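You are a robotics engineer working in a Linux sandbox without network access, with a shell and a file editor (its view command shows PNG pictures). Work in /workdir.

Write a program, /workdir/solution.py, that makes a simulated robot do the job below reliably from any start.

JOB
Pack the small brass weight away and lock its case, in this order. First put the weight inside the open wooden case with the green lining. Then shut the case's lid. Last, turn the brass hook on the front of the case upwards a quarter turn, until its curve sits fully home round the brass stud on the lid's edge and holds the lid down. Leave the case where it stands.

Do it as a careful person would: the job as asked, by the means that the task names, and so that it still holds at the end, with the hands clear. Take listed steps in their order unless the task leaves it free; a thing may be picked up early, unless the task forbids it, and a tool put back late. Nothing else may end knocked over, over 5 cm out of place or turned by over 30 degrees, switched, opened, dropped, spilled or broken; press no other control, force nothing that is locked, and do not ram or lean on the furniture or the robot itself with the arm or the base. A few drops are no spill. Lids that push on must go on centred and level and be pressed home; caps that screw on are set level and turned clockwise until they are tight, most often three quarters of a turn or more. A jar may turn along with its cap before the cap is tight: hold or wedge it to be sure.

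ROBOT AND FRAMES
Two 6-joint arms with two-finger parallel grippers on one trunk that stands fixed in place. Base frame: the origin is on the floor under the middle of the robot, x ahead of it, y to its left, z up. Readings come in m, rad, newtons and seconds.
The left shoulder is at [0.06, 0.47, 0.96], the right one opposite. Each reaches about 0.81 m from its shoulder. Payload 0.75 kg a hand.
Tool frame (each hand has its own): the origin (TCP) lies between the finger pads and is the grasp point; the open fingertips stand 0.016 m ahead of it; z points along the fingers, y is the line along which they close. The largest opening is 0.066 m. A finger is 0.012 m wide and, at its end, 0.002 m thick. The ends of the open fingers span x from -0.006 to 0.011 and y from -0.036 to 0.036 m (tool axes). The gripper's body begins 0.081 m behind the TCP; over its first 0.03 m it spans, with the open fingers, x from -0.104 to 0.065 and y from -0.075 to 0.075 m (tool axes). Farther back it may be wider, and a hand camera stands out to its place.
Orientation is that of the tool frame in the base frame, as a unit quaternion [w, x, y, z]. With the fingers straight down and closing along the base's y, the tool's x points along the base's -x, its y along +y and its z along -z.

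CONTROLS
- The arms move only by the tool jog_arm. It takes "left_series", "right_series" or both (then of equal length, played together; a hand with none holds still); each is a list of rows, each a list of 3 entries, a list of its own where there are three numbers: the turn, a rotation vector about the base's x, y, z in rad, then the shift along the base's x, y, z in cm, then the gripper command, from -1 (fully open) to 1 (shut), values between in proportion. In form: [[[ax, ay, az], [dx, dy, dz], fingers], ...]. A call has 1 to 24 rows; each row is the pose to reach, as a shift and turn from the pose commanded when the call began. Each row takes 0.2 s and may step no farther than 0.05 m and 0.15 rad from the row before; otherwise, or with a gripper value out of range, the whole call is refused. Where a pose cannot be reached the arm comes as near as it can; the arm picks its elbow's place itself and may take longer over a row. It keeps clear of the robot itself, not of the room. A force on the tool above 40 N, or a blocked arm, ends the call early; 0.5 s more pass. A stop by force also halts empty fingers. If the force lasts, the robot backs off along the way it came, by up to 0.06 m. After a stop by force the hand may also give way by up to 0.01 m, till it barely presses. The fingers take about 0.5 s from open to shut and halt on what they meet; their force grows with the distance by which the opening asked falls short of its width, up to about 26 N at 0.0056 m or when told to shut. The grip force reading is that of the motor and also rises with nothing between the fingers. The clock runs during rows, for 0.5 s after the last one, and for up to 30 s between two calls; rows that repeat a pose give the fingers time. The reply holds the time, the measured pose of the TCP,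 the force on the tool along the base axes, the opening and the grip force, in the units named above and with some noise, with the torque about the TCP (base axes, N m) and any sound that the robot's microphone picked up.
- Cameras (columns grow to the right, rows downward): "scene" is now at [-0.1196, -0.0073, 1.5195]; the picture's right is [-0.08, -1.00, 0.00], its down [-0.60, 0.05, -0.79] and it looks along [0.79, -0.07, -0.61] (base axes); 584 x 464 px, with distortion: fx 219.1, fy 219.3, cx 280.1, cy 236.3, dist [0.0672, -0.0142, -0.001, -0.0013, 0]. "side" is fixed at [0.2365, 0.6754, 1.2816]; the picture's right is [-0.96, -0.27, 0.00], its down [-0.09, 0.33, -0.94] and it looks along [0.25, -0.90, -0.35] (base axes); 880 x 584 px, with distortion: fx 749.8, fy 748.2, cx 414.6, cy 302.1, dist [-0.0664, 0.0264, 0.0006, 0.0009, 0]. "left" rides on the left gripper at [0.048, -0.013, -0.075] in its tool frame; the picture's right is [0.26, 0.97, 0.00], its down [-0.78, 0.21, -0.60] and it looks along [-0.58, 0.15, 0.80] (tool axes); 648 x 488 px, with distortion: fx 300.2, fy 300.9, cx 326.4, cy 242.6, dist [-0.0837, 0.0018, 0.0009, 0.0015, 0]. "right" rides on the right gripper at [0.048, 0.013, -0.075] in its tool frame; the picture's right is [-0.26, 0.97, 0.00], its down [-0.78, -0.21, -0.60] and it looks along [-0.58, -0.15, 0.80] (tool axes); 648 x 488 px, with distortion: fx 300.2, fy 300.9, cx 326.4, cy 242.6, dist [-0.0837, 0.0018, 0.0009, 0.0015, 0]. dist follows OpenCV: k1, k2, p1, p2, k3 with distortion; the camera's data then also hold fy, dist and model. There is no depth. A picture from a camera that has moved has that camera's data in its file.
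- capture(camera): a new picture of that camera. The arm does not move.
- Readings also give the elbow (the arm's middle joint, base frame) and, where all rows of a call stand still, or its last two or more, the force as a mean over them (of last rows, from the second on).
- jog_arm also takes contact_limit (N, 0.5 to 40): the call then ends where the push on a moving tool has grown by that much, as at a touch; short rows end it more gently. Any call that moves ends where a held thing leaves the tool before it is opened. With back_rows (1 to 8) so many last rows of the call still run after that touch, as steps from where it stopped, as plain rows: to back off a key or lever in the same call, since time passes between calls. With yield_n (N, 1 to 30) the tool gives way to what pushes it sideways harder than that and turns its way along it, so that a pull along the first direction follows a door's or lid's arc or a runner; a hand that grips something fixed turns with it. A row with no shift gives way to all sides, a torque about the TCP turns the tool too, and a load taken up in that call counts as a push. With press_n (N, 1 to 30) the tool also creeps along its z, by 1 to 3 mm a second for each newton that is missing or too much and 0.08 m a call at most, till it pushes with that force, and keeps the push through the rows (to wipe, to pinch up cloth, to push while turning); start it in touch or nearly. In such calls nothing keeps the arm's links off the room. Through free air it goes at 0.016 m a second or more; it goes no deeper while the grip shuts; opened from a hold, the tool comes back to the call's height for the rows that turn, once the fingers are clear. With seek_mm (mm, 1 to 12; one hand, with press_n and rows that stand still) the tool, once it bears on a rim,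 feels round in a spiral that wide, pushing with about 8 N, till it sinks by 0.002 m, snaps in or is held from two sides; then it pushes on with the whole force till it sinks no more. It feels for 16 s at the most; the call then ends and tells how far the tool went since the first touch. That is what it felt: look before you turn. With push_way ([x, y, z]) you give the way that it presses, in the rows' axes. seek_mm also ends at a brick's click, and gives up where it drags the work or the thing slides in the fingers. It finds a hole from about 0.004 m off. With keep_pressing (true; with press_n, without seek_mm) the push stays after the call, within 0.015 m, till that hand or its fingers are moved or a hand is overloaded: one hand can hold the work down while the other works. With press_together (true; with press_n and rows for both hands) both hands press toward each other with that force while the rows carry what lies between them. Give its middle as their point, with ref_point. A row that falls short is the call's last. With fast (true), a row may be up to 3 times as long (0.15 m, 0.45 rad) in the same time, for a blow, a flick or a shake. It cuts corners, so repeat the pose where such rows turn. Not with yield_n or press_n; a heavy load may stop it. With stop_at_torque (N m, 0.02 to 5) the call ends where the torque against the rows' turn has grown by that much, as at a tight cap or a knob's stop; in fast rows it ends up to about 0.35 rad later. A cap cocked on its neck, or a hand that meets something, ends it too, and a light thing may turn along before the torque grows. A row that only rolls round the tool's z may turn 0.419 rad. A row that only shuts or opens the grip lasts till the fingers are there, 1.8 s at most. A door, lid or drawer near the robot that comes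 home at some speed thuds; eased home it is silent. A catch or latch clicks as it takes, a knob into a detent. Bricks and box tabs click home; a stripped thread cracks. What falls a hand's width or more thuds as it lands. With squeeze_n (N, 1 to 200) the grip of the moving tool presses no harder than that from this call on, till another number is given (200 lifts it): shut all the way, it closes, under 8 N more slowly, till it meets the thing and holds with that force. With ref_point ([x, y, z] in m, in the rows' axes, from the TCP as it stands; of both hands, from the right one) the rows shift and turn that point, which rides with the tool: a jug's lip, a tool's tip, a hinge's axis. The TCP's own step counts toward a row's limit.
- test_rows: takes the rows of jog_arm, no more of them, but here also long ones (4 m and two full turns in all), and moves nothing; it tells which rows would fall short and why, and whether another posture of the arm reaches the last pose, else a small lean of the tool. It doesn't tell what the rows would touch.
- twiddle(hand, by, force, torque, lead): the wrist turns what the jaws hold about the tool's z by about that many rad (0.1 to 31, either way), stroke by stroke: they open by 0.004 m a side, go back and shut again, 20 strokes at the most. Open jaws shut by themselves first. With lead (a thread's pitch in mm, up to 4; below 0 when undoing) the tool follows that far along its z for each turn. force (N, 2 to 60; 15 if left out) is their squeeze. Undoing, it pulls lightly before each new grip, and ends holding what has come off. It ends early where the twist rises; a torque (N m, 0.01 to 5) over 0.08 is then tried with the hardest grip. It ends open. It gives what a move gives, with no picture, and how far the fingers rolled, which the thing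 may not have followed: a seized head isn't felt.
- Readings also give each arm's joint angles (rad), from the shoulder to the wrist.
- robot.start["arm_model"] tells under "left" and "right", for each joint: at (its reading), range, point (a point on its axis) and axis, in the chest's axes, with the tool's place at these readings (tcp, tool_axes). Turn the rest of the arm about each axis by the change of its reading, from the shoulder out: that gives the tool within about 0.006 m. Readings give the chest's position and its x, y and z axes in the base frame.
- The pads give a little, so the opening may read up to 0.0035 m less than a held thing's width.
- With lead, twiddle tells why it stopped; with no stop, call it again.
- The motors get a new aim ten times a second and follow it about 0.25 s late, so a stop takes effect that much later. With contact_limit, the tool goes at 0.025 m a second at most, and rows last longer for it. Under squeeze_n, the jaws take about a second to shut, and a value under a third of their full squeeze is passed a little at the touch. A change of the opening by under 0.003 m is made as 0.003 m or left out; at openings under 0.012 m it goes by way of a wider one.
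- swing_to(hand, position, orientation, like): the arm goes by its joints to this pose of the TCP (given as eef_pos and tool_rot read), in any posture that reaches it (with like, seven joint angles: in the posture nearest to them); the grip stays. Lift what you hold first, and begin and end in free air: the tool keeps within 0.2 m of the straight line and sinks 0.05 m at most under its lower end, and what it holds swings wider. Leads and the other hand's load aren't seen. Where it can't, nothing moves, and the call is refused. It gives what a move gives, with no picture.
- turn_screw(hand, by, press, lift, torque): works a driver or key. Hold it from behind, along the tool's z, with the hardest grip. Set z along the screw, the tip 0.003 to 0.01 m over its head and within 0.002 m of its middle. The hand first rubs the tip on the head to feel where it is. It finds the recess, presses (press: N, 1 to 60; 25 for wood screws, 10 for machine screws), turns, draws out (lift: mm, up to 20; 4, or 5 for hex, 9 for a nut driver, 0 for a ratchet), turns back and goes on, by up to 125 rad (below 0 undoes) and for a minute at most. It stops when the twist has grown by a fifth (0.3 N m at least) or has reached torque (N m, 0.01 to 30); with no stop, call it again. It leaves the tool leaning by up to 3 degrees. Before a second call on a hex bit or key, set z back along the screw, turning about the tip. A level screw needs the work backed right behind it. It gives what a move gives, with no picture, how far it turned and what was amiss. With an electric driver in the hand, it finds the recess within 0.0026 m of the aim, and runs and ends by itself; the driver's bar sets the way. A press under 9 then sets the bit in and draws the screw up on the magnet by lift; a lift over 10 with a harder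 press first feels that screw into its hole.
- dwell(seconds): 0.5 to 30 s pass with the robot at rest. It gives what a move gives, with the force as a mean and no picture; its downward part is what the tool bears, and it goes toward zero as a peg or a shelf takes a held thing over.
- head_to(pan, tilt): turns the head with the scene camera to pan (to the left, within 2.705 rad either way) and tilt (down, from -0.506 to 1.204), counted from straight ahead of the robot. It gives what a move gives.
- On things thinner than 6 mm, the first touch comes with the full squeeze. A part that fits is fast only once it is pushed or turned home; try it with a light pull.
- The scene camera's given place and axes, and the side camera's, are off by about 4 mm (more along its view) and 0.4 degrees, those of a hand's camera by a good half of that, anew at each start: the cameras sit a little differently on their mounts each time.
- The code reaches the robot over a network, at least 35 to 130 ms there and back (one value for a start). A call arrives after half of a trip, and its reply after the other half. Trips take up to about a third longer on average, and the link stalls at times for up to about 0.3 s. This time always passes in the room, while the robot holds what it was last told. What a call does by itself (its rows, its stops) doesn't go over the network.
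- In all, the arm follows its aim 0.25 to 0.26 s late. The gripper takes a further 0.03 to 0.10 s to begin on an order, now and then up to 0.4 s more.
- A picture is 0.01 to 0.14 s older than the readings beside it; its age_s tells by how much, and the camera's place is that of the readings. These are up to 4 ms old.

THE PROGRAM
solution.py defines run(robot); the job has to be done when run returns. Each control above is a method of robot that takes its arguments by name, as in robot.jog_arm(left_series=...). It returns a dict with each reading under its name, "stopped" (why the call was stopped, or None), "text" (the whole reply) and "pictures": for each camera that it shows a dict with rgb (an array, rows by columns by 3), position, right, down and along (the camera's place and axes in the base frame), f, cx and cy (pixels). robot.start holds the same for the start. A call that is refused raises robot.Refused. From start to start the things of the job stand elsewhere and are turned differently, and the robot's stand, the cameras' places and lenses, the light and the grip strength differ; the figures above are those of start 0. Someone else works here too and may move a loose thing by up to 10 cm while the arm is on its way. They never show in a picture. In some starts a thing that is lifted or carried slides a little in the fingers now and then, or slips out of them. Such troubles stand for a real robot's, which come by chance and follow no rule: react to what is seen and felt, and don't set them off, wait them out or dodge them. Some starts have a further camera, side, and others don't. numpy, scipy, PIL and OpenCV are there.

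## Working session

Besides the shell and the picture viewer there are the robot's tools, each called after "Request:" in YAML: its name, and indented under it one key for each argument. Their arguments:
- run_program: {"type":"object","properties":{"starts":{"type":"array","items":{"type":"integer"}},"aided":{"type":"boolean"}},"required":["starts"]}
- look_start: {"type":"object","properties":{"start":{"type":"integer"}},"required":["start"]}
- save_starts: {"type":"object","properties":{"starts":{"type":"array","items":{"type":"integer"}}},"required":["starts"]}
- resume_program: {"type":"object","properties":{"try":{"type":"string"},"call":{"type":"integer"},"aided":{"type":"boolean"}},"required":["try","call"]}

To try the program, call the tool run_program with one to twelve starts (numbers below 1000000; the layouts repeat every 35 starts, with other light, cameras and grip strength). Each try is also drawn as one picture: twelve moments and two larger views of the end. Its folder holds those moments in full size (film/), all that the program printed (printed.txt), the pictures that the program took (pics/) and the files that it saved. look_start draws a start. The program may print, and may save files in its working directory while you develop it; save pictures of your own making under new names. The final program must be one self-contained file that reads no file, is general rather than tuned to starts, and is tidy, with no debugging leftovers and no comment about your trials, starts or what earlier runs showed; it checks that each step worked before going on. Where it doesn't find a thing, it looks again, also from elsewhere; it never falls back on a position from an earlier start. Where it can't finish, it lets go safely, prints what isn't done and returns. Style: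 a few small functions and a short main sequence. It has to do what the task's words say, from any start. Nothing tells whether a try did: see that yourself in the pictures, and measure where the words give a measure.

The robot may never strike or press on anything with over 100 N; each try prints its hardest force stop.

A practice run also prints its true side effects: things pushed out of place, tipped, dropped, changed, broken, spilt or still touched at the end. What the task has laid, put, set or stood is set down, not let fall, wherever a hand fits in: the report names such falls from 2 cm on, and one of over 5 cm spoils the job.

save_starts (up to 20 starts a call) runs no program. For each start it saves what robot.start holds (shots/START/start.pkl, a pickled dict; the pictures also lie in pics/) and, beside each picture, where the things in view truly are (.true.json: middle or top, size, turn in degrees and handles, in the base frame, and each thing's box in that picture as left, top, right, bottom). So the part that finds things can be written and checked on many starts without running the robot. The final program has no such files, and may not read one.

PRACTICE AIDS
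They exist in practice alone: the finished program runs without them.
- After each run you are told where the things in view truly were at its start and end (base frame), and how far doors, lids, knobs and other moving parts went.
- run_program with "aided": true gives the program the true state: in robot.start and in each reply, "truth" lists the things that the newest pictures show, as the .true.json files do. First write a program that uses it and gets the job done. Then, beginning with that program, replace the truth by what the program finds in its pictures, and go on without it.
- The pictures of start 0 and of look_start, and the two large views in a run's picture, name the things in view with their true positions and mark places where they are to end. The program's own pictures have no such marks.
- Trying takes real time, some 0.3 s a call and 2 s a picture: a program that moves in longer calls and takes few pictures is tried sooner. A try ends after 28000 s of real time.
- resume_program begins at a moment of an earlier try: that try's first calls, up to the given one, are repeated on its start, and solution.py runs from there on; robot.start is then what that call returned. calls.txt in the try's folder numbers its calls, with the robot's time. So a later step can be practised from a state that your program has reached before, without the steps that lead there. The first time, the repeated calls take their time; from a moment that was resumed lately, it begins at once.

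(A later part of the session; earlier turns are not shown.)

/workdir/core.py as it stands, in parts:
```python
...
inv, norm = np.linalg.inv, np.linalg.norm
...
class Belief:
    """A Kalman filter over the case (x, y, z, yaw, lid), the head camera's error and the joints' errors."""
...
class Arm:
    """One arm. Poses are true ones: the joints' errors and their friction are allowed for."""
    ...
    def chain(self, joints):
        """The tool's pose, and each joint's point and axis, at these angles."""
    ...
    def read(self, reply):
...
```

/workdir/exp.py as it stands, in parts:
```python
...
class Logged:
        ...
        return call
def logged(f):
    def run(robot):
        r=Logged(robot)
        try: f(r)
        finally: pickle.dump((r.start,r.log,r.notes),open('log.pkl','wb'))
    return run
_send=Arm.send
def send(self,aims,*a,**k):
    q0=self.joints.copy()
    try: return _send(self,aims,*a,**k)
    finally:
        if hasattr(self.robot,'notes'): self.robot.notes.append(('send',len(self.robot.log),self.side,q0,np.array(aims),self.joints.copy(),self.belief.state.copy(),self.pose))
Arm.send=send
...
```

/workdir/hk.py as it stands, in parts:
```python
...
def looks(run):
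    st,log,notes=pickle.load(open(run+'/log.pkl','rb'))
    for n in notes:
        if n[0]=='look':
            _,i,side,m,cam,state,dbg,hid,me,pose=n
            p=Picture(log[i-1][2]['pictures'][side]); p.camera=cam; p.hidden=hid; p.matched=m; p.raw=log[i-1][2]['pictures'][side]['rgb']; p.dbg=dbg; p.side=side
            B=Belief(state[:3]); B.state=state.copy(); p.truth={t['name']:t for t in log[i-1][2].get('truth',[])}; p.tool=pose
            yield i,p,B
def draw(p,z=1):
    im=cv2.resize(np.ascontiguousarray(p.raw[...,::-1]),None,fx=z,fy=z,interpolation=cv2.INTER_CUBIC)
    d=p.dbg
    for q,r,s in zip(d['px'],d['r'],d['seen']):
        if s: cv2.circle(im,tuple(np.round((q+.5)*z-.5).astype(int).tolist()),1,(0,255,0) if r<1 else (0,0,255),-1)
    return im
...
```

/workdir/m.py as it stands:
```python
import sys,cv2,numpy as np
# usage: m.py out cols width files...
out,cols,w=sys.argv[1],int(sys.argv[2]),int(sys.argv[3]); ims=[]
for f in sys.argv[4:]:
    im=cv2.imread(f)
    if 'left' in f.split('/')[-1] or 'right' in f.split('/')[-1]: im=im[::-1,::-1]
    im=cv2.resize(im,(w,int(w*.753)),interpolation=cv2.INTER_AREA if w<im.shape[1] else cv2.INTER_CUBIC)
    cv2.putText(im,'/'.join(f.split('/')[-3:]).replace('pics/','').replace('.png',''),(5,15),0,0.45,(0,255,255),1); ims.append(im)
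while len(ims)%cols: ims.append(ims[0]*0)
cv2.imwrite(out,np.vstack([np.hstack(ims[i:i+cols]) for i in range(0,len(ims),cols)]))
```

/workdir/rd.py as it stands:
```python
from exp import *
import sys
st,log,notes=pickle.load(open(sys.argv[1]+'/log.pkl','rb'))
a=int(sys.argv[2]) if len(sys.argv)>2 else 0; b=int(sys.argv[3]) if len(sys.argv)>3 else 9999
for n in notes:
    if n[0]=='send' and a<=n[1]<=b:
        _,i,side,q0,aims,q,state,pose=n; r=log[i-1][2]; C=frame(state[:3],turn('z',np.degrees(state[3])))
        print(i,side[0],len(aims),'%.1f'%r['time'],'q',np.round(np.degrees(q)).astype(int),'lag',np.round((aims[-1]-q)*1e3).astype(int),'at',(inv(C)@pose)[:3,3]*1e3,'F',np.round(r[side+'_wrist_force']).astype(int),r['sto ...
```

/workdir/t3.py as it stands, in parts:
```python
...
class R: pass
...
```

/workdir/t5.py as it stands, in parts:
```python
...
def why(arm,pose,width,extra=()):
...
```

View /workdir/runs/013_start31/film.png

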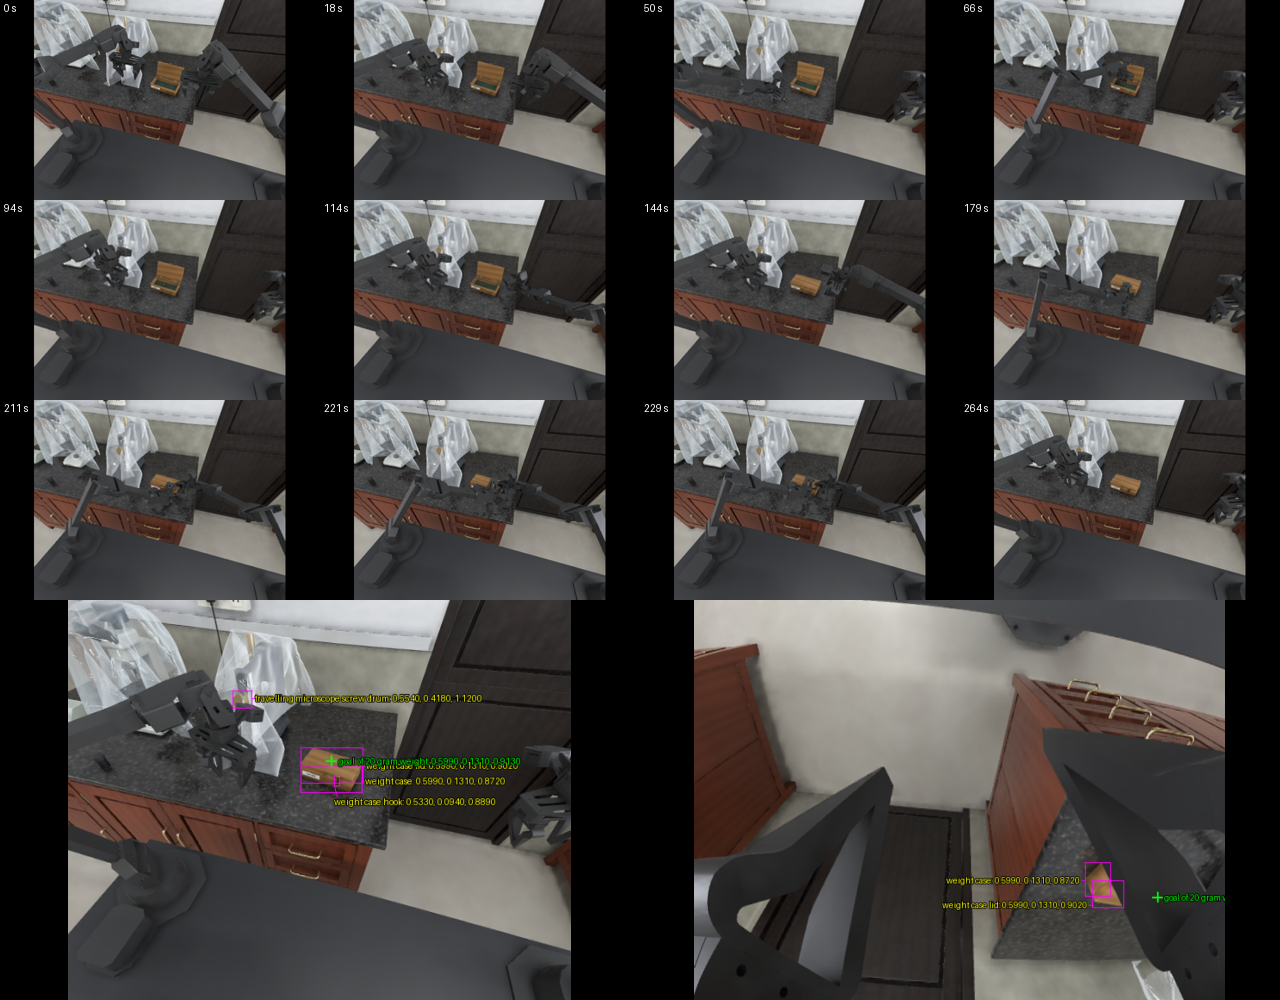

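```bash
cd /workdir
python3 hk.py runs/013_start31 22 26 51 $(python3 -c "
from hk import *
print(*[i for i,p,B in looks('runs/013_start31')][6:][3:5]+[i for i,p,B in looks('runs/013_start31')][-1:])"); python3 rd.py runs/013_start31 | awk '{print}' | python3 -c "
import sys,re,numpy as np
for l in sys.stdin:
    f=np.array(re.search(r'F \[(.*)\]',l).group(1).split(),float)
    if np.linalg.norm(f)>29: print(l.strip())"
```

```text
30 l 14 66.1 q [ 34  44  55 -13  55  33] lag [  1   3  -2 -14   1   9] at [ 6.8 11.4 68.4] F [-25  16  -2]
86 r 3 201.1 q [ 38  57  52  83  33 -99] lag [  0  81   9 -22  -4  -5] at [ -1.2 -87.5  73.8] F [-17 -14  28]
```

View /workdir/v/a.png

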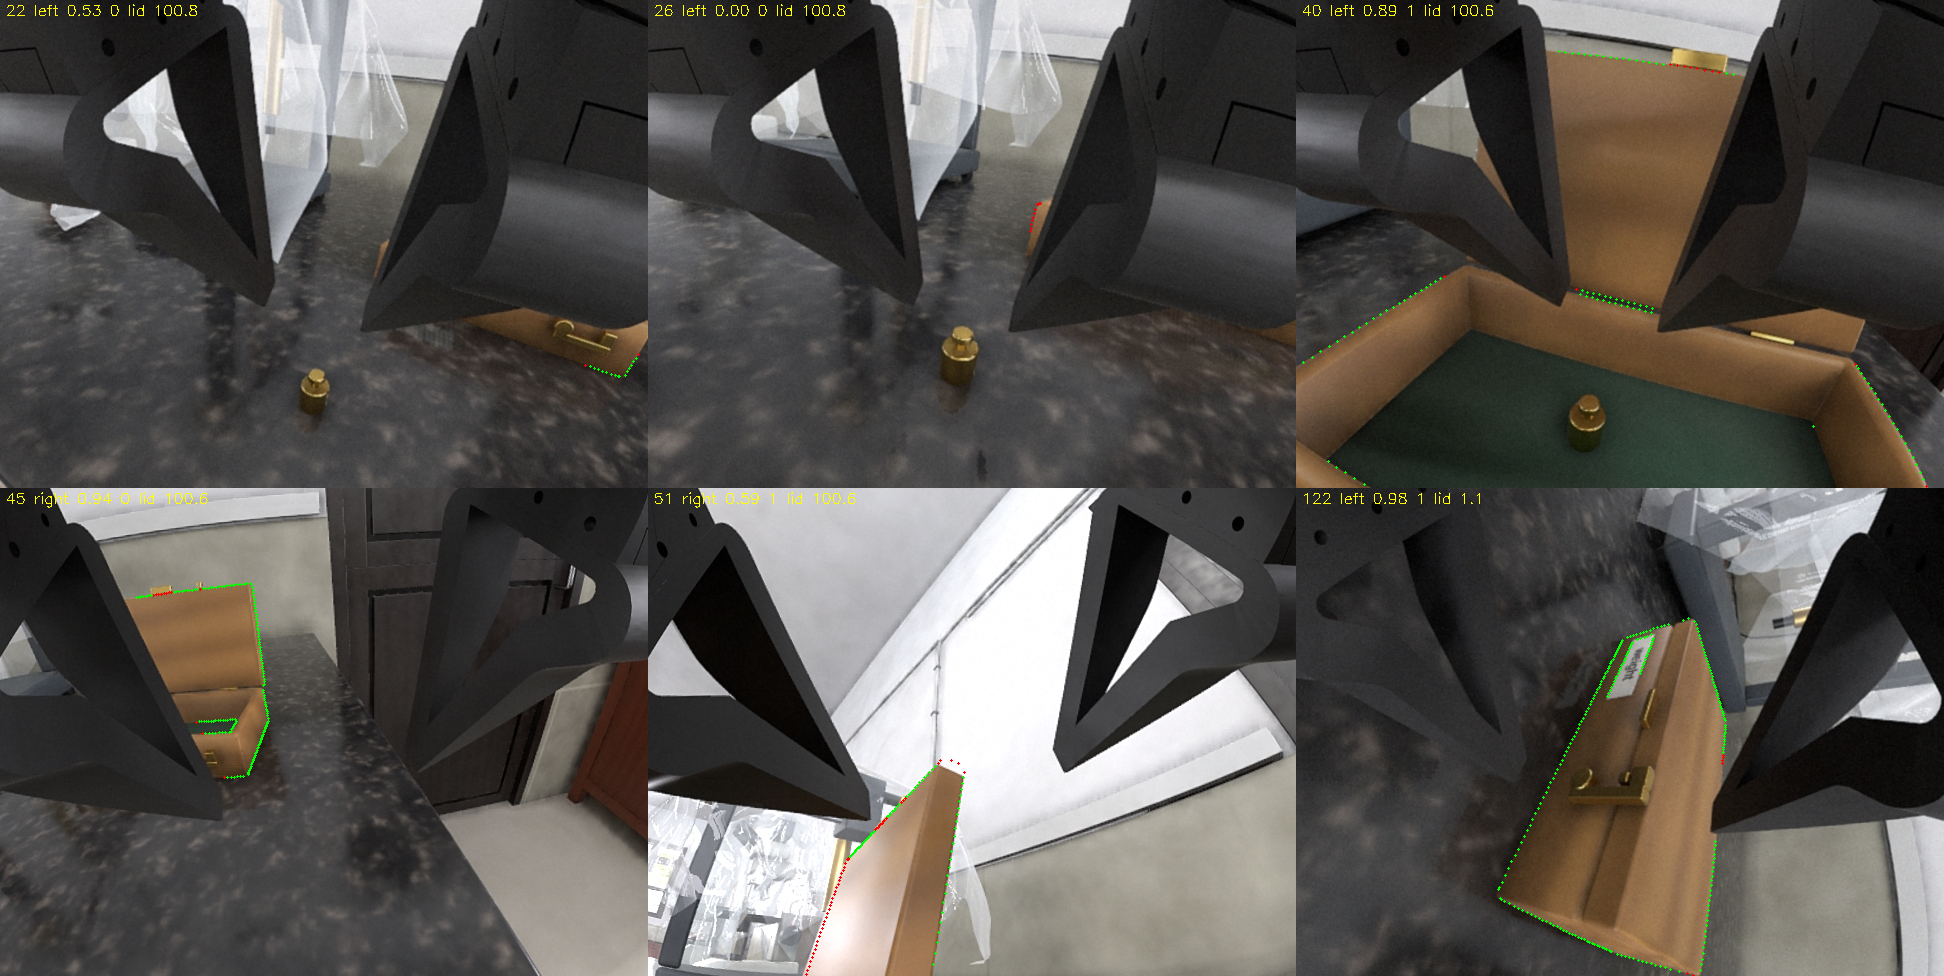

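```bash
cd /workdir && python3 - <<'EOF'
s=open('exp.py').read()
old=s[s.index('def logged(f):'):s.index('_send=Arm.send')]
new='''def logged(f):
    def run(robot):
        import contextlib
        r=Logged(robot)
        try:
            with open('dbg.txt','w') as o, contextlib.redirect_stdout(o): f(r)
        finally:
            pickle.dump((r.start,r.log,r.notes),open('log.pkl','wb'))
            for l in open('dbg.txt'):
                if ':' in l or l.startswith('Done'): print(l.strip()[:150])
    return run
'''
s=s.replace(old,new); open('exp.py','w').write(s)
EOF
df -h /workdir | tail -1; du -sh runs/013_start31
```

```text
/dev/vda        252G  2.2G   79G   3% /
50M	runs/013_start31
```

Request:
run_program:
  starts: [1,3,10,15,19,23]
  aided: true

```text
start 1: the program ran to its end; ended at 218 s after 116 calls; force stops 0; side effects: none; picture: runs/014_start1/film.png
truly, at the start (base frame, m): 20 gram weight middle [0.591, 0.242, 0.86], turned -119.0 degrees; weight case middle [0.55, 0.1, 0.872], turned -90.0 degrees; weight case lid middle [0.622, 0.1, 0.947], turned to 100.0 degrees (shut 0.0, open 100.0); weight case hook middle [0.491, 0.042, 0.873], turned to 90.0 degrees (shut 0.0, open 90.0); travelling microscope screw drum middle [0.554, 0.418, 1.12], turned to 0.0 degrees (shut 0.0, open 3600.0)
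truly, at the end (base frame, m): 20 gram weight middle [0.542, 0.113, 0.868], turned -118.0 degrees; weight case middle [0.552, 0.102, 0.872], turned -90.0 degrees; weight case lid middle [0.551, 0.102, 0.902], turned to -0.0 degrees (shut 0.0, open 100.0); weight case hook middle [0.493, 0.053, 0.889], turned to 0.0 degrees (shut 0.0, open 90.0); travelling microscope screw drum middle [0.554, 0.418, 1.12], turned to 0.0 degrees (shut 0.0, open 3600.0)
truly, parts that move: weight case lid turns from 0 (shut) to 100 (open) degrees: 100 at the start, -0 to 100 on the way, -0 at the end; weight case hook turns from 0 (shut) to 90 (open) degrees: 90 at the start, -0 to 90 on the way, 0 at the end; travelling microscope screw drum turns from 0 (shut) to 3600 (open) degrees: 0 at the start, 0 to 0 on the way, 0 at the end; microscope bench third top drawer slides from 0 (shut) to 370 (open) mm: 0 at the start, 0 to 0 on the way, 0 at the end; microscope bench third upper drawer slides from 0 (shut) to 370 (open) mm: 0 at the start, 0 to 0 on the way, 0 at the end; travelling microscope carriage slides from 0 (shut) to 50 (open) mm: 0 at the start, 0 to 0 on the way, 0 at the end
Done.

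start 3: the program ran to its end; ended at 329 s after 174 calls; force stops 0; side effects: none; picture: runs/014_start3/film.png
truly, at the start (base frame, m): 20 gram weight middle [0.488, 0.19, 0.86], turned -74.0 degrees; weight case middle [0.6, -0.075, 0.872], turned -86.0 degrees; weight case lid middle [0.672, -0.07, 0.947], turned to 100.0 degrees (shut 0.0, open 100.0); weight case hook middle [0.546, -0.137, 0.873], turned to 90.0 degrees (shut 0.0, open 90.0); objective pot cap middle [0.41, 0.91, 0.893], turned -180.0 degrees; objective pot middle [0.41, 0.91, 0.873], turned -180.0 degrees; 10x eyepiece middle [0.645, 0.878, 1.221], turned -90.0 degrees; travelling microscope screw drum middle [0.553, 0.368, 1.12], turned to 2.5 degrees (shut 0.0, open 3600.0); 10x eyepiece middle [0.645, 0.942, 1.221], turned -90.0 degrees; microscope cover middle [0.732, 0.908, 1.078], its own corners [[0.836, 1.075, 0.855], [0.598, 1.097, 0.85], [0.645, 0.663, 0.86], [0.873, 0.811, 0.858]], 23% lying open; microscope stage middle [0.725, 0.91, 1.002], slid to -0.0 (shut 0.0, open 0.024)
truly, at the end (base frame, m): 20 gram weight middle [0.616, -0.106, 0.868], turned -164.0 degrees; weight case middle [0.603, -0.072, 0.872], turned -85.0 degrees; weight case lid middle [0.602, -0.072, 0.902], turned to -0.0 degrees (shut 0.0, open 100.0); weight case hook middle [0.548, -0.126, 0.889], turned to 0.0 degrees (shut 0.0, open 90.0); travelling microscope screw drum middle [0.553, 0.368, 1.12], turned to 2.5 degrees (shut 0.0, open 3600.0)
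truly, parts that move: weight case lid turns from 0 (shut) to 100 (open) degrees: 100 at the start, -0 to 100 on the way, -0 at the end; weight case hook turns from 0 (shut) to 90 (open) degrees: 90 at the start, -0 to 90 on the way, 0 at the end; travelling microscope screw drum turns from 0 (shut) to 3600 (open) degrees: 2.5 at the start, 2.5 to 2.5 on the way, 2.5 at the end; microscope stage slides from 0 (shut) to 24 (open) mm: -0 at the start, -0 to -0 on the way, -0 at the end; microscope bench third top drawer slides from 0 (shut) to 370 (open) mm: 0 at the start, 0 to 0 on the way, 0 at the end; microscope bench third upper drawer slides from 0 (shut) to 370 (open) mm: 0 at the start, 0 to 0 on the way, 0 at the end; travelling microscope carriage slides from 0 (shut) to 50 (open) mm: 0 at the start, 0 to 0 on the way, 0 at the end
pack_weight: the weight is gone from its place
Done.

start 10: the program ran to its end; ended at 214 s after 115 calls; force stops 0; side effects: none; picture: runs/014_start10/film.png
truly, at the start (base frame, m): 20 gram weight middle [0.445, -0.014, 0.86], turned 53.0 degrees; weight case middle [0.624, -0.118, 0.872], turned -95.0 degrees; weight case lid middle [0.696, -0.125, 0.947], turned to 100.0 degrees (shut 0.0, open 100.0); weight case hook middle [0.56, -0.171, 0.873], turned to 90.0 degrees (shut 0.0, open 90.0); travelling microscope screw drum middle [0.554, 0.168, 1.12], turned to 0.0 degrees (shut 0.0, open 3600.0)
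truly, at the end (base frame, m): 20 gram weight middle [0.637, -0.15, 0.868], turned 2.0 degrees; weight case middle [0.629, -0.116, 0.872], turned -93.0 degrees; weight case lid middle [0.629, -0.116, 0.902], turned to -0.0 degrees (shut 0.0, open 100.0); weight case hook middle [0.567, -0.161, 0.889], turned to 0.0 degrees (shut 0.0, open 90.0); travelling microscope screw drum middle [0.554, 0.168, 1.12], turned to 0.0 degrees (shut 0.0, open 3600.0)
truly, parts that move: weight case lid turns from 0 (shut) to 100 (open) degrees: 100 at the start, -0 to 100 on the way, -0 at the end; weight case hook turns from 0 (shut) to 90 (open) degrees: 90 at the start, -0 to 90 on the way, 0 at the end; travelling microscope screw drum turns from 0 (shut) to 3600 (open) degrees: 0 at the start, 0 to 0 on the way, 0 at the end; microscope bench third top drawer slides from 0 (shut) to 370 (open) mm: 0 at the start, 0 to 0 on the way, 0 at the end; microscope bench third upper drawer slides from 0 (shut) to 370 (open) mm: 0 at the start, 0 to 0 on the way, 0 at the end; travelling microscope carriage slides from 0 (shut) to 50 (open) mm: 0 at the start, 0 to 0 on the way, 0 at the end
Done.

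start 15: the program ran to its end; ended at 422 s after 225 calls; force stops 0; side effects: none; picture: runs/014_start15/film.png
truly, at the start (base frame, m): 20 gram weight middle [0.448, 0.062, 0.86], turned 130.0 degrees; weight case middle [0.596, 0.024, 0.872], turned -76.0 degrees; weight case lid middle [0.666, 0.042, 0.947], turned to 100.0 degrees (shut 0.0, open 100.0); weight case hook middle [0.554, -0.047, 0.873], turned to 90.0 degrees (shut 0.0, open 90.0); travelling microscope screw drum middle [0.554, 0.368, 1.12], turned to 0.0 degrees (shut 0.0, open 3600.0)
truly, at the end (base frame, m): 20 gram weight middle [0.449, 0.058, 0.86], turned 126.0 degrees; weight case middle [0.594, 0.024, 0.872], turned -75.0 degrees; weight case lid middle [0.664, 0.042, 0.947], turned to 100.0 degrees (shut 0.0, open 100.0); weight case hook middle [0.553, -0.048, 0.873], turned to 90.0 degrees (shut 0.0, open 90.0); travelling microscope screw drum middle [0.554, 0.368, 1.12], turned to 0.0 degrees (shut 0.0, open 3600.0)
truly, parts that move: weight case lid turns from 0 (shut) to 100 (open) degrees: 100 at the start, 100 to 100 on the way, 100 at the end; weight case hook turns from 0 (shut) to 90 (open) degrees: 90 at the start, 90 to 90 on the way, 90 at the end; travelling microscope screw drum turns from 0 (shut) to 3600 (open) degrees: 0 at the start, 0 to 0 on the way, 0 at the end; microscope bench third top drawer slides from 0 (shut) to 370 (open) mm: 0 at the start, 0 to 0 on the way, 0 at the end; microscope bench third upper drawer slides from 0 (shut) to 370 (open) mm: 0 at the start, 0 to 0 on the way, 0 at the end; travelling microscope carriage slides from 0 (shut) to 50 (open) mm: 0 at the start, 0 to 0 on the way, 0 at the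 end
pack_weight: the case is not as expected
pack_weight: the case is not as expected
pack_weight: the case is not as expected
pack_weight: the case is not as expected
pack_weight: the case is not as expected
Not done: put the weight in the case, shut the lid, turn the hook home

start 19: the program ran to its end; ended at 300 s after 142 calls; force stops 1, the hardest at 40 N; side effects: none; picture: runs/014_start19/film.png
truly, at the start (base frame, m): 20 gram weight middle [0.59, 0.199, 0.86], turned -14.0 degrees; weight case middle [0.446, 0.092, 0.872], turned -104.0 degrees; weight case lid middle [0.516, 0.074, 0.947], turned to 100.0 degrees (shut 0.0, open 100.0); weight case hook middle [0.375, 0.05, 0.873], turned to 90.0 degrees (shut 0.0, open 90.0); travelling microscope screw drum middle [0.554, 0.368, 1.12], turned to 0.0 degrees (shut 0.0, open 3600.0)
truly, at the end (base frame, m): 20 gram weight middle [0.458, 0.104, 0.868], turned -10.0 degrees; weight case middle [0.46, 0.092, 0.872], turned -113.0 degrees; weight case lid middle [0.46, 0.092, 0.902], turned to -0.0 degrees (shut 0.0, open 100.0); weight case hook middle [0.387, 0.07, 0.889], turned to 0.0 degrees (shut 0.0, open 90.0); travelling microscope screw drum middle [0.554, 0.368, 1.12], turned to 0.0 degrees (shut 0.0, open 3600.0)
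truly, parts that move: weight case lid turns from 0 (shut) to 100 (open) degrees: 100 at the start, -0 to 100 on the way, -0 at the end; weight case hook turns from 0 (shut) to 90 (open) degrees: 90 at the start, -0 to 90 on the way, 0 at the end; travelling microscope screw drum turns from 0 (shut) to 3600 (open) degrees: 0 at the start, 0 to 0 on the way, 0 at the end; microscope bench third top drawer slides from 0 (shut) to 370 (open) mm: 0 at the start, 0 to 0 on the way, 0 at the end; microscope bench third upper drawer slides from 0 (shut) to 370 (open) mm: 0 at the start, 0 to 0 on the way, 0 at the end; travelling microscope carriage slides from 0 (shut) to 50 (open) mm: 0 at the start, 0 to 0 on the way, 0 at the end
pack_weight: the left arm stopped short: stopped in row 3 (left hand): the force on the tool passed its limit at 40 N (the readings are from after the
Done.

start 23: the program ran to its end; ended at 331 s after 157 calls; force stops 0; side effects: none; picture: runs/014_start23/film.png
truly, at the start (base frame, m): 20 gram weight middle [0.595, 0.202, 0.86], turned -62.0 degrees; weight case middle [0.467, 0.051, 0.872], turned -78.0 degrees; weight case lid middle [0.538, 0.066, 0.947], turned to 100.0 degrees (shut 0.0, open 100.0); weight case hook middle [0.422, -0.019, 0.873], turned to 90.0 degrees (shut 0.0, open 90.0); travelling microscope screw drum middle [0.554, 0.418, 1.12], turned to 0.0 degrees (shut 0.0, open 3600.0)
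truly, at the end (base frame, m): 20 gram weight middle [0.503, 0.075, 0.868], turned -46.0 degrees; weight case middle [0.506, 0.076, 0.872], turned -102.0 degrees; weight case lid middle [0.506, 0.076, 0.902], turned to -0.0 degrees (shut 0.0, open 100.0); weight case hook middle [0.439, 0.04, 0.889], turned to 0.0 degrees (shut 0.0, open 90.0); travelling microscope screw drum middle [0.554, 0.418, 1.12], turned to 0.0 degrees (shut 0.0, open 3600.0)
truly, parts that move: weight case lid turns from 0 (shut) to 100 (open) degrees: 100 at the start, -0 to 100 on the way, -0 at the end; weight case hook turns from 0 (shut) to 90 (open) degrees: 90 at the start, -0 to 90 on the way, 0 at the end; travelling microscope screw drum turns from 0 (shut) to 3600 (open) degrees: 0 at the start, 0 to 0 on the way, 0 at the end; travelling microscope carriage slides from 0 (shut) to 50 (open) mm: 0 at the start, 0 to 0 on the way, 0 at the end; travelling microscope zero button slides from 0 (shut) to 3 (open) mm: -0 at the start, -0 to -0 on the way, -0 at the end; microscope bench third top drawer slides from 0 (shut) to 370 (open) mm: 0 at the start, 0 to 0 on the way, 0 at the end; microscope bench third upper drawer slides from 0 (shut) to 370 (open) mm: 0 at the start, 0 to 0 on the way, 0 at the end
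pack_weight: the case is not as expected
Done.
```

```bash
cd /workdir && cat > tr.py <<'EOF'
from exp import *
import sys
"case truth changes along a run"
for run in sys.argv[1:]:
    st,log,notes=pickle.load(open(run+'/log.pkl','rb')); last={}; print(run)
    for i,(n,k,r) in enumerate(log,1):
        for t in r.get('truth',[]):
            if t['name'] in('weight case','20 gram weight') and n=='capture':
                v=np.r_[np.array(t['centre'])*1e3,t.get('yaw',0) if 'case' in t['name'] else 0,t.get('tilt',0)]
                if t['name'] not in last or np.abs(v-last[t['name']]).max()>1.5: print(' ',i,t['name'][-6:],v); last[t['name']]=v
        if r.get('stopped') or 'hear' in r.get('text','') or 'sound' in r.get('text',''): print(' ',i,'STOP',(r.get('stopped') or '')[:90],[l[:80] for l in r['text'].split('\n') if 'sound' in l or 'hear' in l])
EOF
python3 tr.py runs/014_start{19,23,15,3}; cat runs/014_start19/dbg.txt | head -20;  cat runs/014_start23/dbg.txt | head -20; head -12 runs/014_start15/dbg.txt; head -14 runs/014_start3/dbg.txt
```

```text
runs/014_start19
  6 weight [590. 199. 860.   0.   0.]
  6 t case [ 446.   92.  872. -104.    0.]
  23 t case [ 453.   91.  882. -106.   11.]
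  27 STOP stopped in row 3 (left hand): the force on the tool passed its limit at 40 N (the readings []
  33 t case [ 458.   91.  872. -113.    0.]
  61 weight [457. 103. 926.   0.   1.]
  69 weight [456. 103. 868.   0.   0.]
  87 STOP  ['heard: thud']
  126 weight [458. 104. 868.   0.   0.]
  126 t case [ 460.   92.  872. -112.    0.]
runs/014_start23
  6 weight [595. 202. 860.   0.   0.]
  6 t case [467.  51. 872. -78.   0.]
  24 t case [522.  65. 909. -78.  70.]
  35 weight [455.  81. 923.   0.   2.]
  35 t case [463.  52. 872. -79.   0.]
  49 weight [598. 202. 860.   0.   0.]
  49 t case [ 506.   76.  872. -102.    0.]
  79 weight [501.  76. 920.   0.   1.]
  88 weight [503.  75. 868.   0.   0.]
  100 STOP  ['heard: thud']
runs/014_start15
  5 weight [448.  62. 860.   0.   0.]
  5 t case [596.  24. 872. -76.   0.]
  34 weight [599.  58. 915.   0.   2.]
  47 weight [448.  63. 860.   0.   0.]
  74 weight [597.  64. 909.   0.   1.]
  89 weight [447.  61. 860.   0.   0.]
  119 weight [597.  57. 913.   0.   1.]
  137 weight [448.  60. 860.   0.   0.]
  137 t case [594.  24. 872. -75.   0.]
  164 weight [597.  59. 913.   0.   1.]
  181 weight [449.  60. 860.   0.   0.]
  211 weight [597.  58. 915.   0.   1.]
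runs/014_start3
  6 weight [488. 190. 860.   0.   0.]
  6 t case [600. -75. 872. -86.   0.]
  35 weight [486. -45. 911.   0.   2.]
  45 weight [488. -44. 860.   0.   0.]
  53 weight [518.   7. 860.   0.   0.]
  91 weight [ 609. -111.  909.    0.    1.]
  99 weight [ 613. -109.  868.    0.    0.]
  111 STOP  ['heard: thud']
  121 weight [ 615. -108.  868.    0.    0.]
  121 t case [602. -74. 872. -85.   0.]
  161 weight [ 616. -106.  868.    0.    0.]
  161 t case [603. -72. 872. -85.   0.]
cost 3.93
plan left 12 [  2. -14.] [-21.3   5.7]
  nomatch call 23 0.15 0
weight [593.5 200.1 852.5] [0. 0. 1.] [0.59, 1.0]
pack_weight: the left arm stopped short: stopped in row 3 (left hand): the force on the tool passed its limit at 40 N (the readings are from after the stop); the commanded pose is now the measured one
cost 4.58
plan left 32 [-26. -21.] [-8.9  8.7]
weight [592.3 202.  852.3] [0. 0. 1.] [0.82, 0.9]
weight [592.2 202.1 852.3] [0. 0. 1.] [0.85, 0.91]
placed [-5.4  9.4 14.5] [0.41, 0.54]
cost 0.36
lid right [ 0.6  0.8 -0.1] [ 0.7  0.5 -0.5]
  nomatch call 77 0.57 2
cost 2.35
hook left 5 [  0.2 -81.4  94.6  40. ]
press [ 2.   0.  27.5] [  4.  -72.9  62.7]
angle -2 0.66 1.0
sweep (27, -6) hook 79.2 tilt 0 [ 0.2 28.2 -7.7] [-5.7 11.9 -0.9]
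sweep (27, 4) hook 56.7 tilt 0 [ 0.5 27.9  3.2] [-7.4 14.  -1.7]
sweep (24, 12) hook 41.1 tilt 0 [ 0.3 26.5 11.5] [-8.9 16.1 -1.5]
cost 2.74
plan left 22 [-2. -1.] [-3.9 29.9]
  nomatch call 24 0.0 0
weight [590.9 204.7 854.6] [0. 0. 1.] [0.7, 0.98]
  nomatch call 26 0.0 0
weight [591.5 205.4 854.6] [0. 0. 1.] [0.83, 0.98]
  nomatch call 35 0.68 7
pack_weight: the case is not as expected
cost 4.05
plan left 32 [-18. -14.] [-5.1 -0.6]
weight [592.4 208.7 853. ] [0. 0. 1.] [0.82, 1.01]
weight [593.7 208.5 853. ] [0. 0. 1.] [0.8, 1.0]
placed [-1.4 -1.4 14.5] [0.41, 0.55]
cost 0.42
lid right [ 0.3  0.8 -0.6] [ 0.7  0.4 -0.6]
cost 2.38
hook left 5 [ -3.6 -81.2  94.2  53.5]
press [ 2.9  1.7 24.1] [  2.4 -74.7  62.9]
angle -2 0.68 0.6
sweep (27, -6) hook 77.1 tilt 0 [ 0.4 27.5 -7.8] [-7.6 14.6 -0.1]
cost 2.08
plan left 32 [-19. -29.] [11.4 35.2]
weight [446.2  61.8 851.6] [0. 0. 1.] [0.81, 0.93]
weight [445.4  62.5 851.7] [0. 0. 1.] [0.8, 0.96]
  nomatch call 34 0.7 1
pack_weight: the case is not as expected
cost 2.04
plan left 32 [-18. -30.] [10.3 35.1]
weight [445.   64.1 851.9] [0. 0. 1.] [0.8, 0.95]
weight [445.3  64.5 851.9] [0. 0. 1.] [0.77, 0.96]
  nomatch call 74 0.69 1
pack_weight: the case is not as expected
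cost 3.19
plan left 32 [ 18. -45.] [-110.   40.]
weight [483.3 191.1 852.3] [0. 0. 1.] [0.74, 0.89]
  nomatch call 28 0.02 0
weight [482.9 191.  852.3] [0. 0. 1.] [0.7, 0.85]
placed [-109.5   39.     7. ] [0.78, 0.95]
cost 1.19
plan right 32 [45.  6.] [  8.3 -34.7]
weight [483.5 -42.8 852.4] [0. 0. 1.] [0.86, 0.99]
pack_weight: the weight is gone from its place
cost 1.42
plan right 32 [26.  6.] [  8.3 -34.7]
weight [514.9   7.5 852.8] [0. 0. 1.] [0.86, 0.97]
weight [514.3   7.2 853.1] [0. 0. 1.] [0.87, 0.96]
```

```bash
cd /workdir && cat > rp.py <<'EOF'
from t5 import *
import exp
"risk of each aim in some sends"
run,a,b=sys.argv[1],int(sys.argv[2]),int(sys.argv[3])
st,log,notes=pickle.load(open(run+'/log.pkl','rb'))
r=R(); r.start=st; B=Belief([.5,0,.85]); A={h:Arm(r,h,B) for h in ('left','right')}
B.leftmost=float(sys.argv[4]) if len(sys.argv)>4 else -1
for n in notes:
    if n[0]=='send' and a<=n[1]<=b:
        _,i,side,q0,aims,q,state,pose=n; B.state=state; arm=A[side]; w=log[i-1][2][side+'_grip_width']; print('call',i,side,np.round(log[i-1][2][side+'_wrist_force']))
        for q in aims[::int(len(aims)/8)+1]:
            P=arm.chain(q+arm.errors)[0]; print('  ',np.round((inv(B.case)@P)[:3,3]*1e3).astype(int),why(arm,P,w))
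EOF
python3 rp.py runs/014_start23 19 25 .2;  python3 rp.py runs/014_start19 20 22 .2; python3 m.py v/a.png 3 600 runs/014_start23/film/*.png 2>/dev/null; ls runs/014_start23/film
```

```text
call 20 left [-2.  2.  3.]
   [-99  48  82] q [ 66  19  99 -46  53  89] 
   [-99  48  82] q [ 66  19  99 -46  53  89] 
   [-99  48  82] q [ 66  19  99 -46  53  89] 
call 21 left [ 4. -3.  7.]
   [-104   48  104] q [ 67  17  98 -45  56  87] 
   [-137   57  193] q [ 72  10  91 -41  69  80] 
   [-114   58  202] q [ 68  12  84 -35  74  71] 
   [-59  58 190] q [ 59  17  77 -29  73  62] 
   [ -1  66 179] q [ 51  21  71 -24  73  53] 
   [ 59  83 167] q [ 42  26  65 -18  73  43] o4F:0.2
   [119 109 156] q [ 34  31  59 -13  72  34] 
   [151 120  84] q [ 30  36  63 -12  63  32] o4H:0.7
call 22 left [ 6. -4.  7.]
   [151 120  84] q [ 30  36  63 -12  63  32] o4H:0.7
   [151 120  84] q [ 30  36  63 -12  63  32] o4H:0.7
call 23 left [-18.  11.  -4.]
   [149 116  90] q [ 31  37  61 -11  65  32] o4H:1.0
   [149 115  98] q [ 31  37  59 -11  66  32] o4H:0.5
   [149 115  98] q [ 31  37  59 -11  66  32] o4H:0.5
call 25 left [ 8. -5.  5.]
   [150 121  80] q [ 30  37  63 -12  63  32] o4H:0.7
   [151 121  73] q [ 30  37  64 -12  61  33] o4H:2.1
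   [152 121  66] q [ 30  37  66 -12  59  33] o4H:1.8
   [153 121  60] q [ 30  37  68 -12  56  33] o4H:2.9
   [154 121  53] q [ 30  37  69 -13  54  34] o4H:2.6
   [154 121  53] q [ 30  37  69 -13  54  34] o4H:2.6
call 20 left [-1.  2.  3.]
   [-98  51  75] q [ 51   2 125 -41  21  56] wrist:0.1
   [-98  51  75] q [ 51   2 125 -41  21  56] wrist:0.1
   [-98  51  75] q [ 51   2 125 -41  21  56] wrist:0.1
call 21 left [-15.  12.  -7.]
   [-101   52  107] q [ 52  -2 124 -39  25  53] 
   [-120   58  167] q [ 54 -11 121 -31  36  45] 
   [-153   65  221] q [ 55 -19 118 -22  47  37] 
   [-116   61  210] q [ 52 -10 109 -21  51  36] 
   [-83  60 209] q [ 49  -3 101 -19  54  35] 
   [-50  62 204] q [ 47   4  93 -17  58  35] 
   [-18  66 195] q [ 44  11  84 -15  62  34] 
   [ 13  74 182] q [ 41  18  76 -14  66  33] 
call 22 left [-30.  15.  -5.]
   [ 22  77 176] q [ 40  20  73 -13  67  33] 
   [ 41  84 165] q [ 38  24  68 -12  70  33] 
   [ 58  93 152] q [ 36  29  62 -11  73  32] o4F:0.1
   [ 75 103 138] q [34 34 57 -9 75 32] o4F:8.2
   [ 89 114 123] q [32 38 51 -8 78 31] o4F:9.0
   [102 126 107] q [30 43 46 -7 80 31] o4F:8.4 elbow:0.2
   [113 140  89] q [29 48 40 -6 83 31] o4F:1.2 elbow:0.6 o4H:0.4
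   [113 140  89] q [29 48 40 -6 83 31] o4F:1.2 elbow:0.6 o4H:0.4
00_0s.png
01_16s.png
02_53s.png
03_71s.png
04_97s.png
05_117s.png
06_156s.png
07_202s.png
08_257s.png
09_289s.png
10_295s.png
11_331s.png
```

```bash
cd /workdir && python3 - <<'EOF'
from hk import *
import glob
ims=[]
for run in sorted(glob.glob('runs/01[34]_*')):
    L=list(looks(run)); print(run[5:],' '.join(f"{int(100*p.dbg['share'])}" for i,p,B in L)[:150])
    for i,p,B in L:
        if (run.endswith('15') and i==34) or (run.endswith('23') and i==79) or (run.endswith('t3') and i==91) or (run.endswith('t10') and 28<i<36 and p.dbg['share']>.3):
            im=draw(p)[::-1,::-1].copy(); cv2.putText(im,f"{run} {i} {p.dbg['share']:.2f}",(5,15),0,.5,(0,255,255),1); ims.append(im)
ims=ims[:4]
while len(ims)%2: ims.append(ims[0]*0)
cv2.imwrite('v/a.png',np.vstack([np.hstack(ims[i:i+2]) for i in range(0,len(ims),2)]))
EOF
```

```text
013_start0 94 95 91 94 95 96 96 98 84 82 92 48 98 96 90 88 91 97 98
013_start31 95 93 94 95 97 95 52 0 88 88 93 59 99 99 91 97 96 98 97
014_start1 94 95 95 96 97 97 89 92 94 94 95 88 100 99 96 95 96 95 97
014_start10 88 95 94 94 96 92 91 65 83 84 93 49 96 96 89 87 92 86 96
014_start15 91 96 93 95 96 94 90 86 69 94 96 93 91 95 91 89 87 69 95 96 93 95 95 95 90 85 69 94 96 95 93 95 96 87 87 66 93 96 93 94 96 95 89 89 67
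014_start19 92 96 96 96 97 98 15 97 93 93 96 96 97 81 79 84 95 94 57 99 100 98 98 96 98 98
014_start23 95 95 90 96 96 93 0 0 68 94 95 95 96 96 93 81 87 80 88 95 77 82 100 90 94 88 96 98
014_start3 96 96 93 90 95 95 95 76 2 93 97 92 93 96 93 95 94 91 92 96 95 81 88 94 56 97 98 81 80 84 81 83
```

View /workdir/v/a.png

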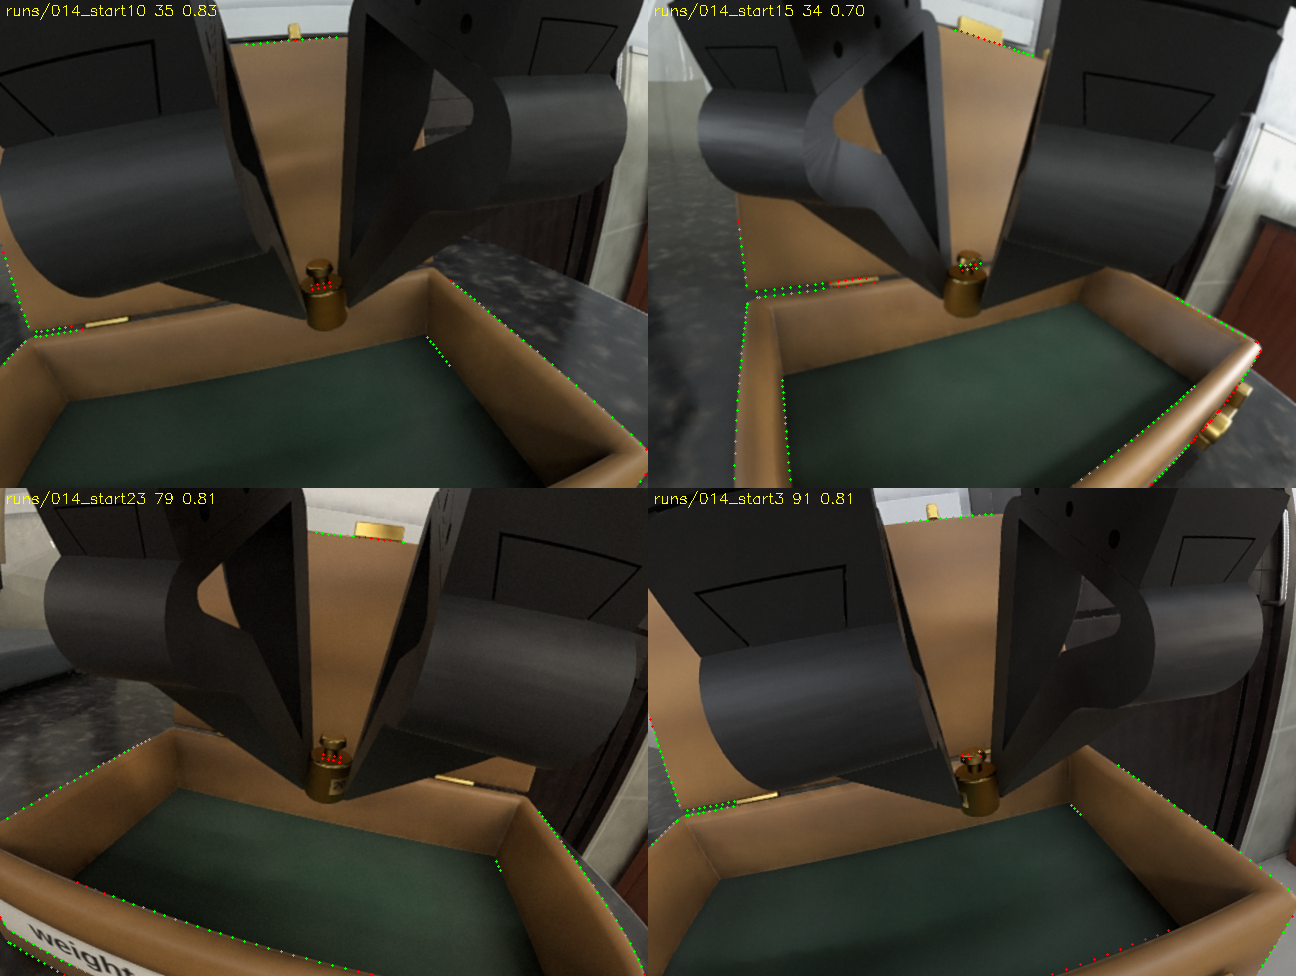

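```bash
cd /workdir && for s in 1 3 10 19 23; do echo == $s; sed -n '/^hook/,$p' runs/014_start$s/dbg.txt | sed 's/sweep //; s/  */ /g'; done; python3 tr.py runs/014_start10
```

```text
== 1
hook right 6 [-16.8 -22.6 -84.6 41.7]
press [ 3.5 -0.9 26.2] [ -5.4 -30.3 62.8]
angle 0 0.61 0.9
(27, -6) hook 84.9 tilt 0 [ -0.3 28.1 -10. ] [ -9. -17.3 -1.7]
(27, 4) hook 54.0 tilt 0 [-0.7 27.8 4.9] [-11.6 -20.8 -1. ]
(24, 12) hook 33.3 tilt 0 [-0.8 23.3 14.8] [ -9.6 -16.6 0. ]
(18, 17) hook 9.4 tilt 0 [-0.9 15. 24.3] [-3.6 -3.4 1.7]
(11, 18) hook -0.0 tilt 0 [-1. 10. 18.6] [-1. 6.6 4.7]
(6, 18) hook -0.0 tilt 0 [-1.4 8.8 18.5] [-20.1 -31.3 3.4]
angle 92 0.66 1.1
angle 92 0.62 1.1
Done.
== 3
hook right 5 [-38.8 31.3 -74.7 61.6]
press [-11.1 9.6 25.9] [-32.5 23.2 61.4]
angle 0 0.68 -0.3
(27, -6) hook 79.2 tilt 0 [-0.7 30.1 -7.3] [-7.1 -9.2 0.1]
(27, 4) hook 51.7 tilt 0 [-2.1 28.4 5. ] [-10.7 -12.2 -0.2]
(24, 12) hook 29.3 tilt 0 [-2.5 23.6 14.1] [ -9.3 -12.6 -0.5]
(18, 17) hook 14.0 tilt 0 [-2.5 18.4 18.7] [ -8.2 -13.6 -0.1]
(11, 18) hook -0.0 tilt 0 [-2.7 12.6 20.6] [-7.7 -8.1 2.2]
(6, 18) hook -0.0 tilt 0 [-4.2 10.7 19.8] [-3.2 -6.4 3.6]
angle 90 0.64 0.5
angle 90 0.61 1.2
Done.
== 10
hook right 5 [-37.8 59.2 -39.9 56.8]
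press [ 0.2 -1.1 26.2] [-28. 49.2 62.9]
angle -2 0.64 0.7
(27, -6) hook 77.3 tilt 0 [-0.2 28.6 -7.3] [-11.8 -11.9 -2.1]
(27, 4) hook 55.2 tilt 0 [-0.8 27.8 3.6] [-10.7 -12.1 -1.9]
(24, 12) hook 37.3 tilt 0 [-1.5 24.5 11.7] [ -9. -11.7 -2.1]
(18, 17) hook 17.3 tilt 0 [-1.8 17.9 18.6] [ -9.6 -12.1 -1. ]
(11, 18) hook -0.0 tilt 0 [-2. 10.8 21.5] [-15.8 -14.9 0.3]
(6, 18) hook -0.0 tilt 0 [-5.7 9.1 20.9] [-1.1 -1.9 2.8]
angle 90 0.67 1.1
angle 90 0.66 1.1
Done.
== 19
hook left 5 [ 0.2 -81.4 94.6 40. ]
press [ 2. 0. 27.5] [ 4. -72.9 62.7]
angle -2 0.66 1.0
(27, -6) hook 79.2 tilt 0 [ 0.2 28.2 -7.7] [-5.7 11.9 -0.9]
(27, 4) hook 56.7 tilt 0 [ 0.5 27.9 3.2] [-7.4 14. -1.7]
(24, 12) hook 41.1 tilt 0 [ 0.3 26.5 11.5] [-8.9 16.1 -1.5]
(18, 17) hook 31.2 tilt 0 [ 0.3 23.5 16.7] [-9.9 11.7 -1.7]
(11, 18) hook 14.1 tilt 0 [-0.4 16.2 19.6] [-6.6 -7.4 0.9]
(6, 18) hook -0.0 tilt 0 [-0.6 10. 19.8] [-8.8 -4.9 2.1]
angle 92 0.69 1.0
angle 92 0.68 1.0
Done.
== 23
hook left 5 [ -3.6 -81.2 94.2 53.5]
press [ 2.9 1.7 24.1] [ 2.4 -74.7 62.9]
angle -2 0.68 0.6
(27, -6) hook 77.1 tilt 0 [ 0.4 27.5 -7.8] [-7.6 14.6 -0.1]
(27, 4) hook 52.3 tilt 0 [ 0.2 27.5 3.6] [-6.4 13.8 -1.3]
(24, 12) hook 37.1 tilt 0 [ 0.1 25.9 11.5] [-6.2 14.2 -1.7]
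(18, 17) hook 19.1 tilt 0 [ 0.2 19.9 18.4] [-7.7 13.4 -0.6]
(11, 18) hook 4.7 tilt 0 [ 0.4 14. 19.5] [-1.4 -4.1 0.5]
(6, 18) hook -0.0 tilt 0 [ 0.7 12. 18.9] [-3.2 -4.1 0.1]
angle 92 0.64 0.8
angle 92 0.63 0.8
Done.
runs/014_start10
  6 weight [445. -14. 860.   0.   0.]
  6 t case [ 624. -118.  872.  -95.    0.]
  35 weight [ 631. -154.  917.    0.    2.]
  41 weight [ 632. -152.  868.    0.    0.]
  53 STOP  ['heard: thud']
  62 weight [ 634. -152.  868.    0.    0.]
  62 t case [ 626. -118.  872.  -94.    0.]
  101 weight [ 637. -150.  868.    0.    0.]
  101 t case [ 629. -116.  872.  -93.    0.]
```

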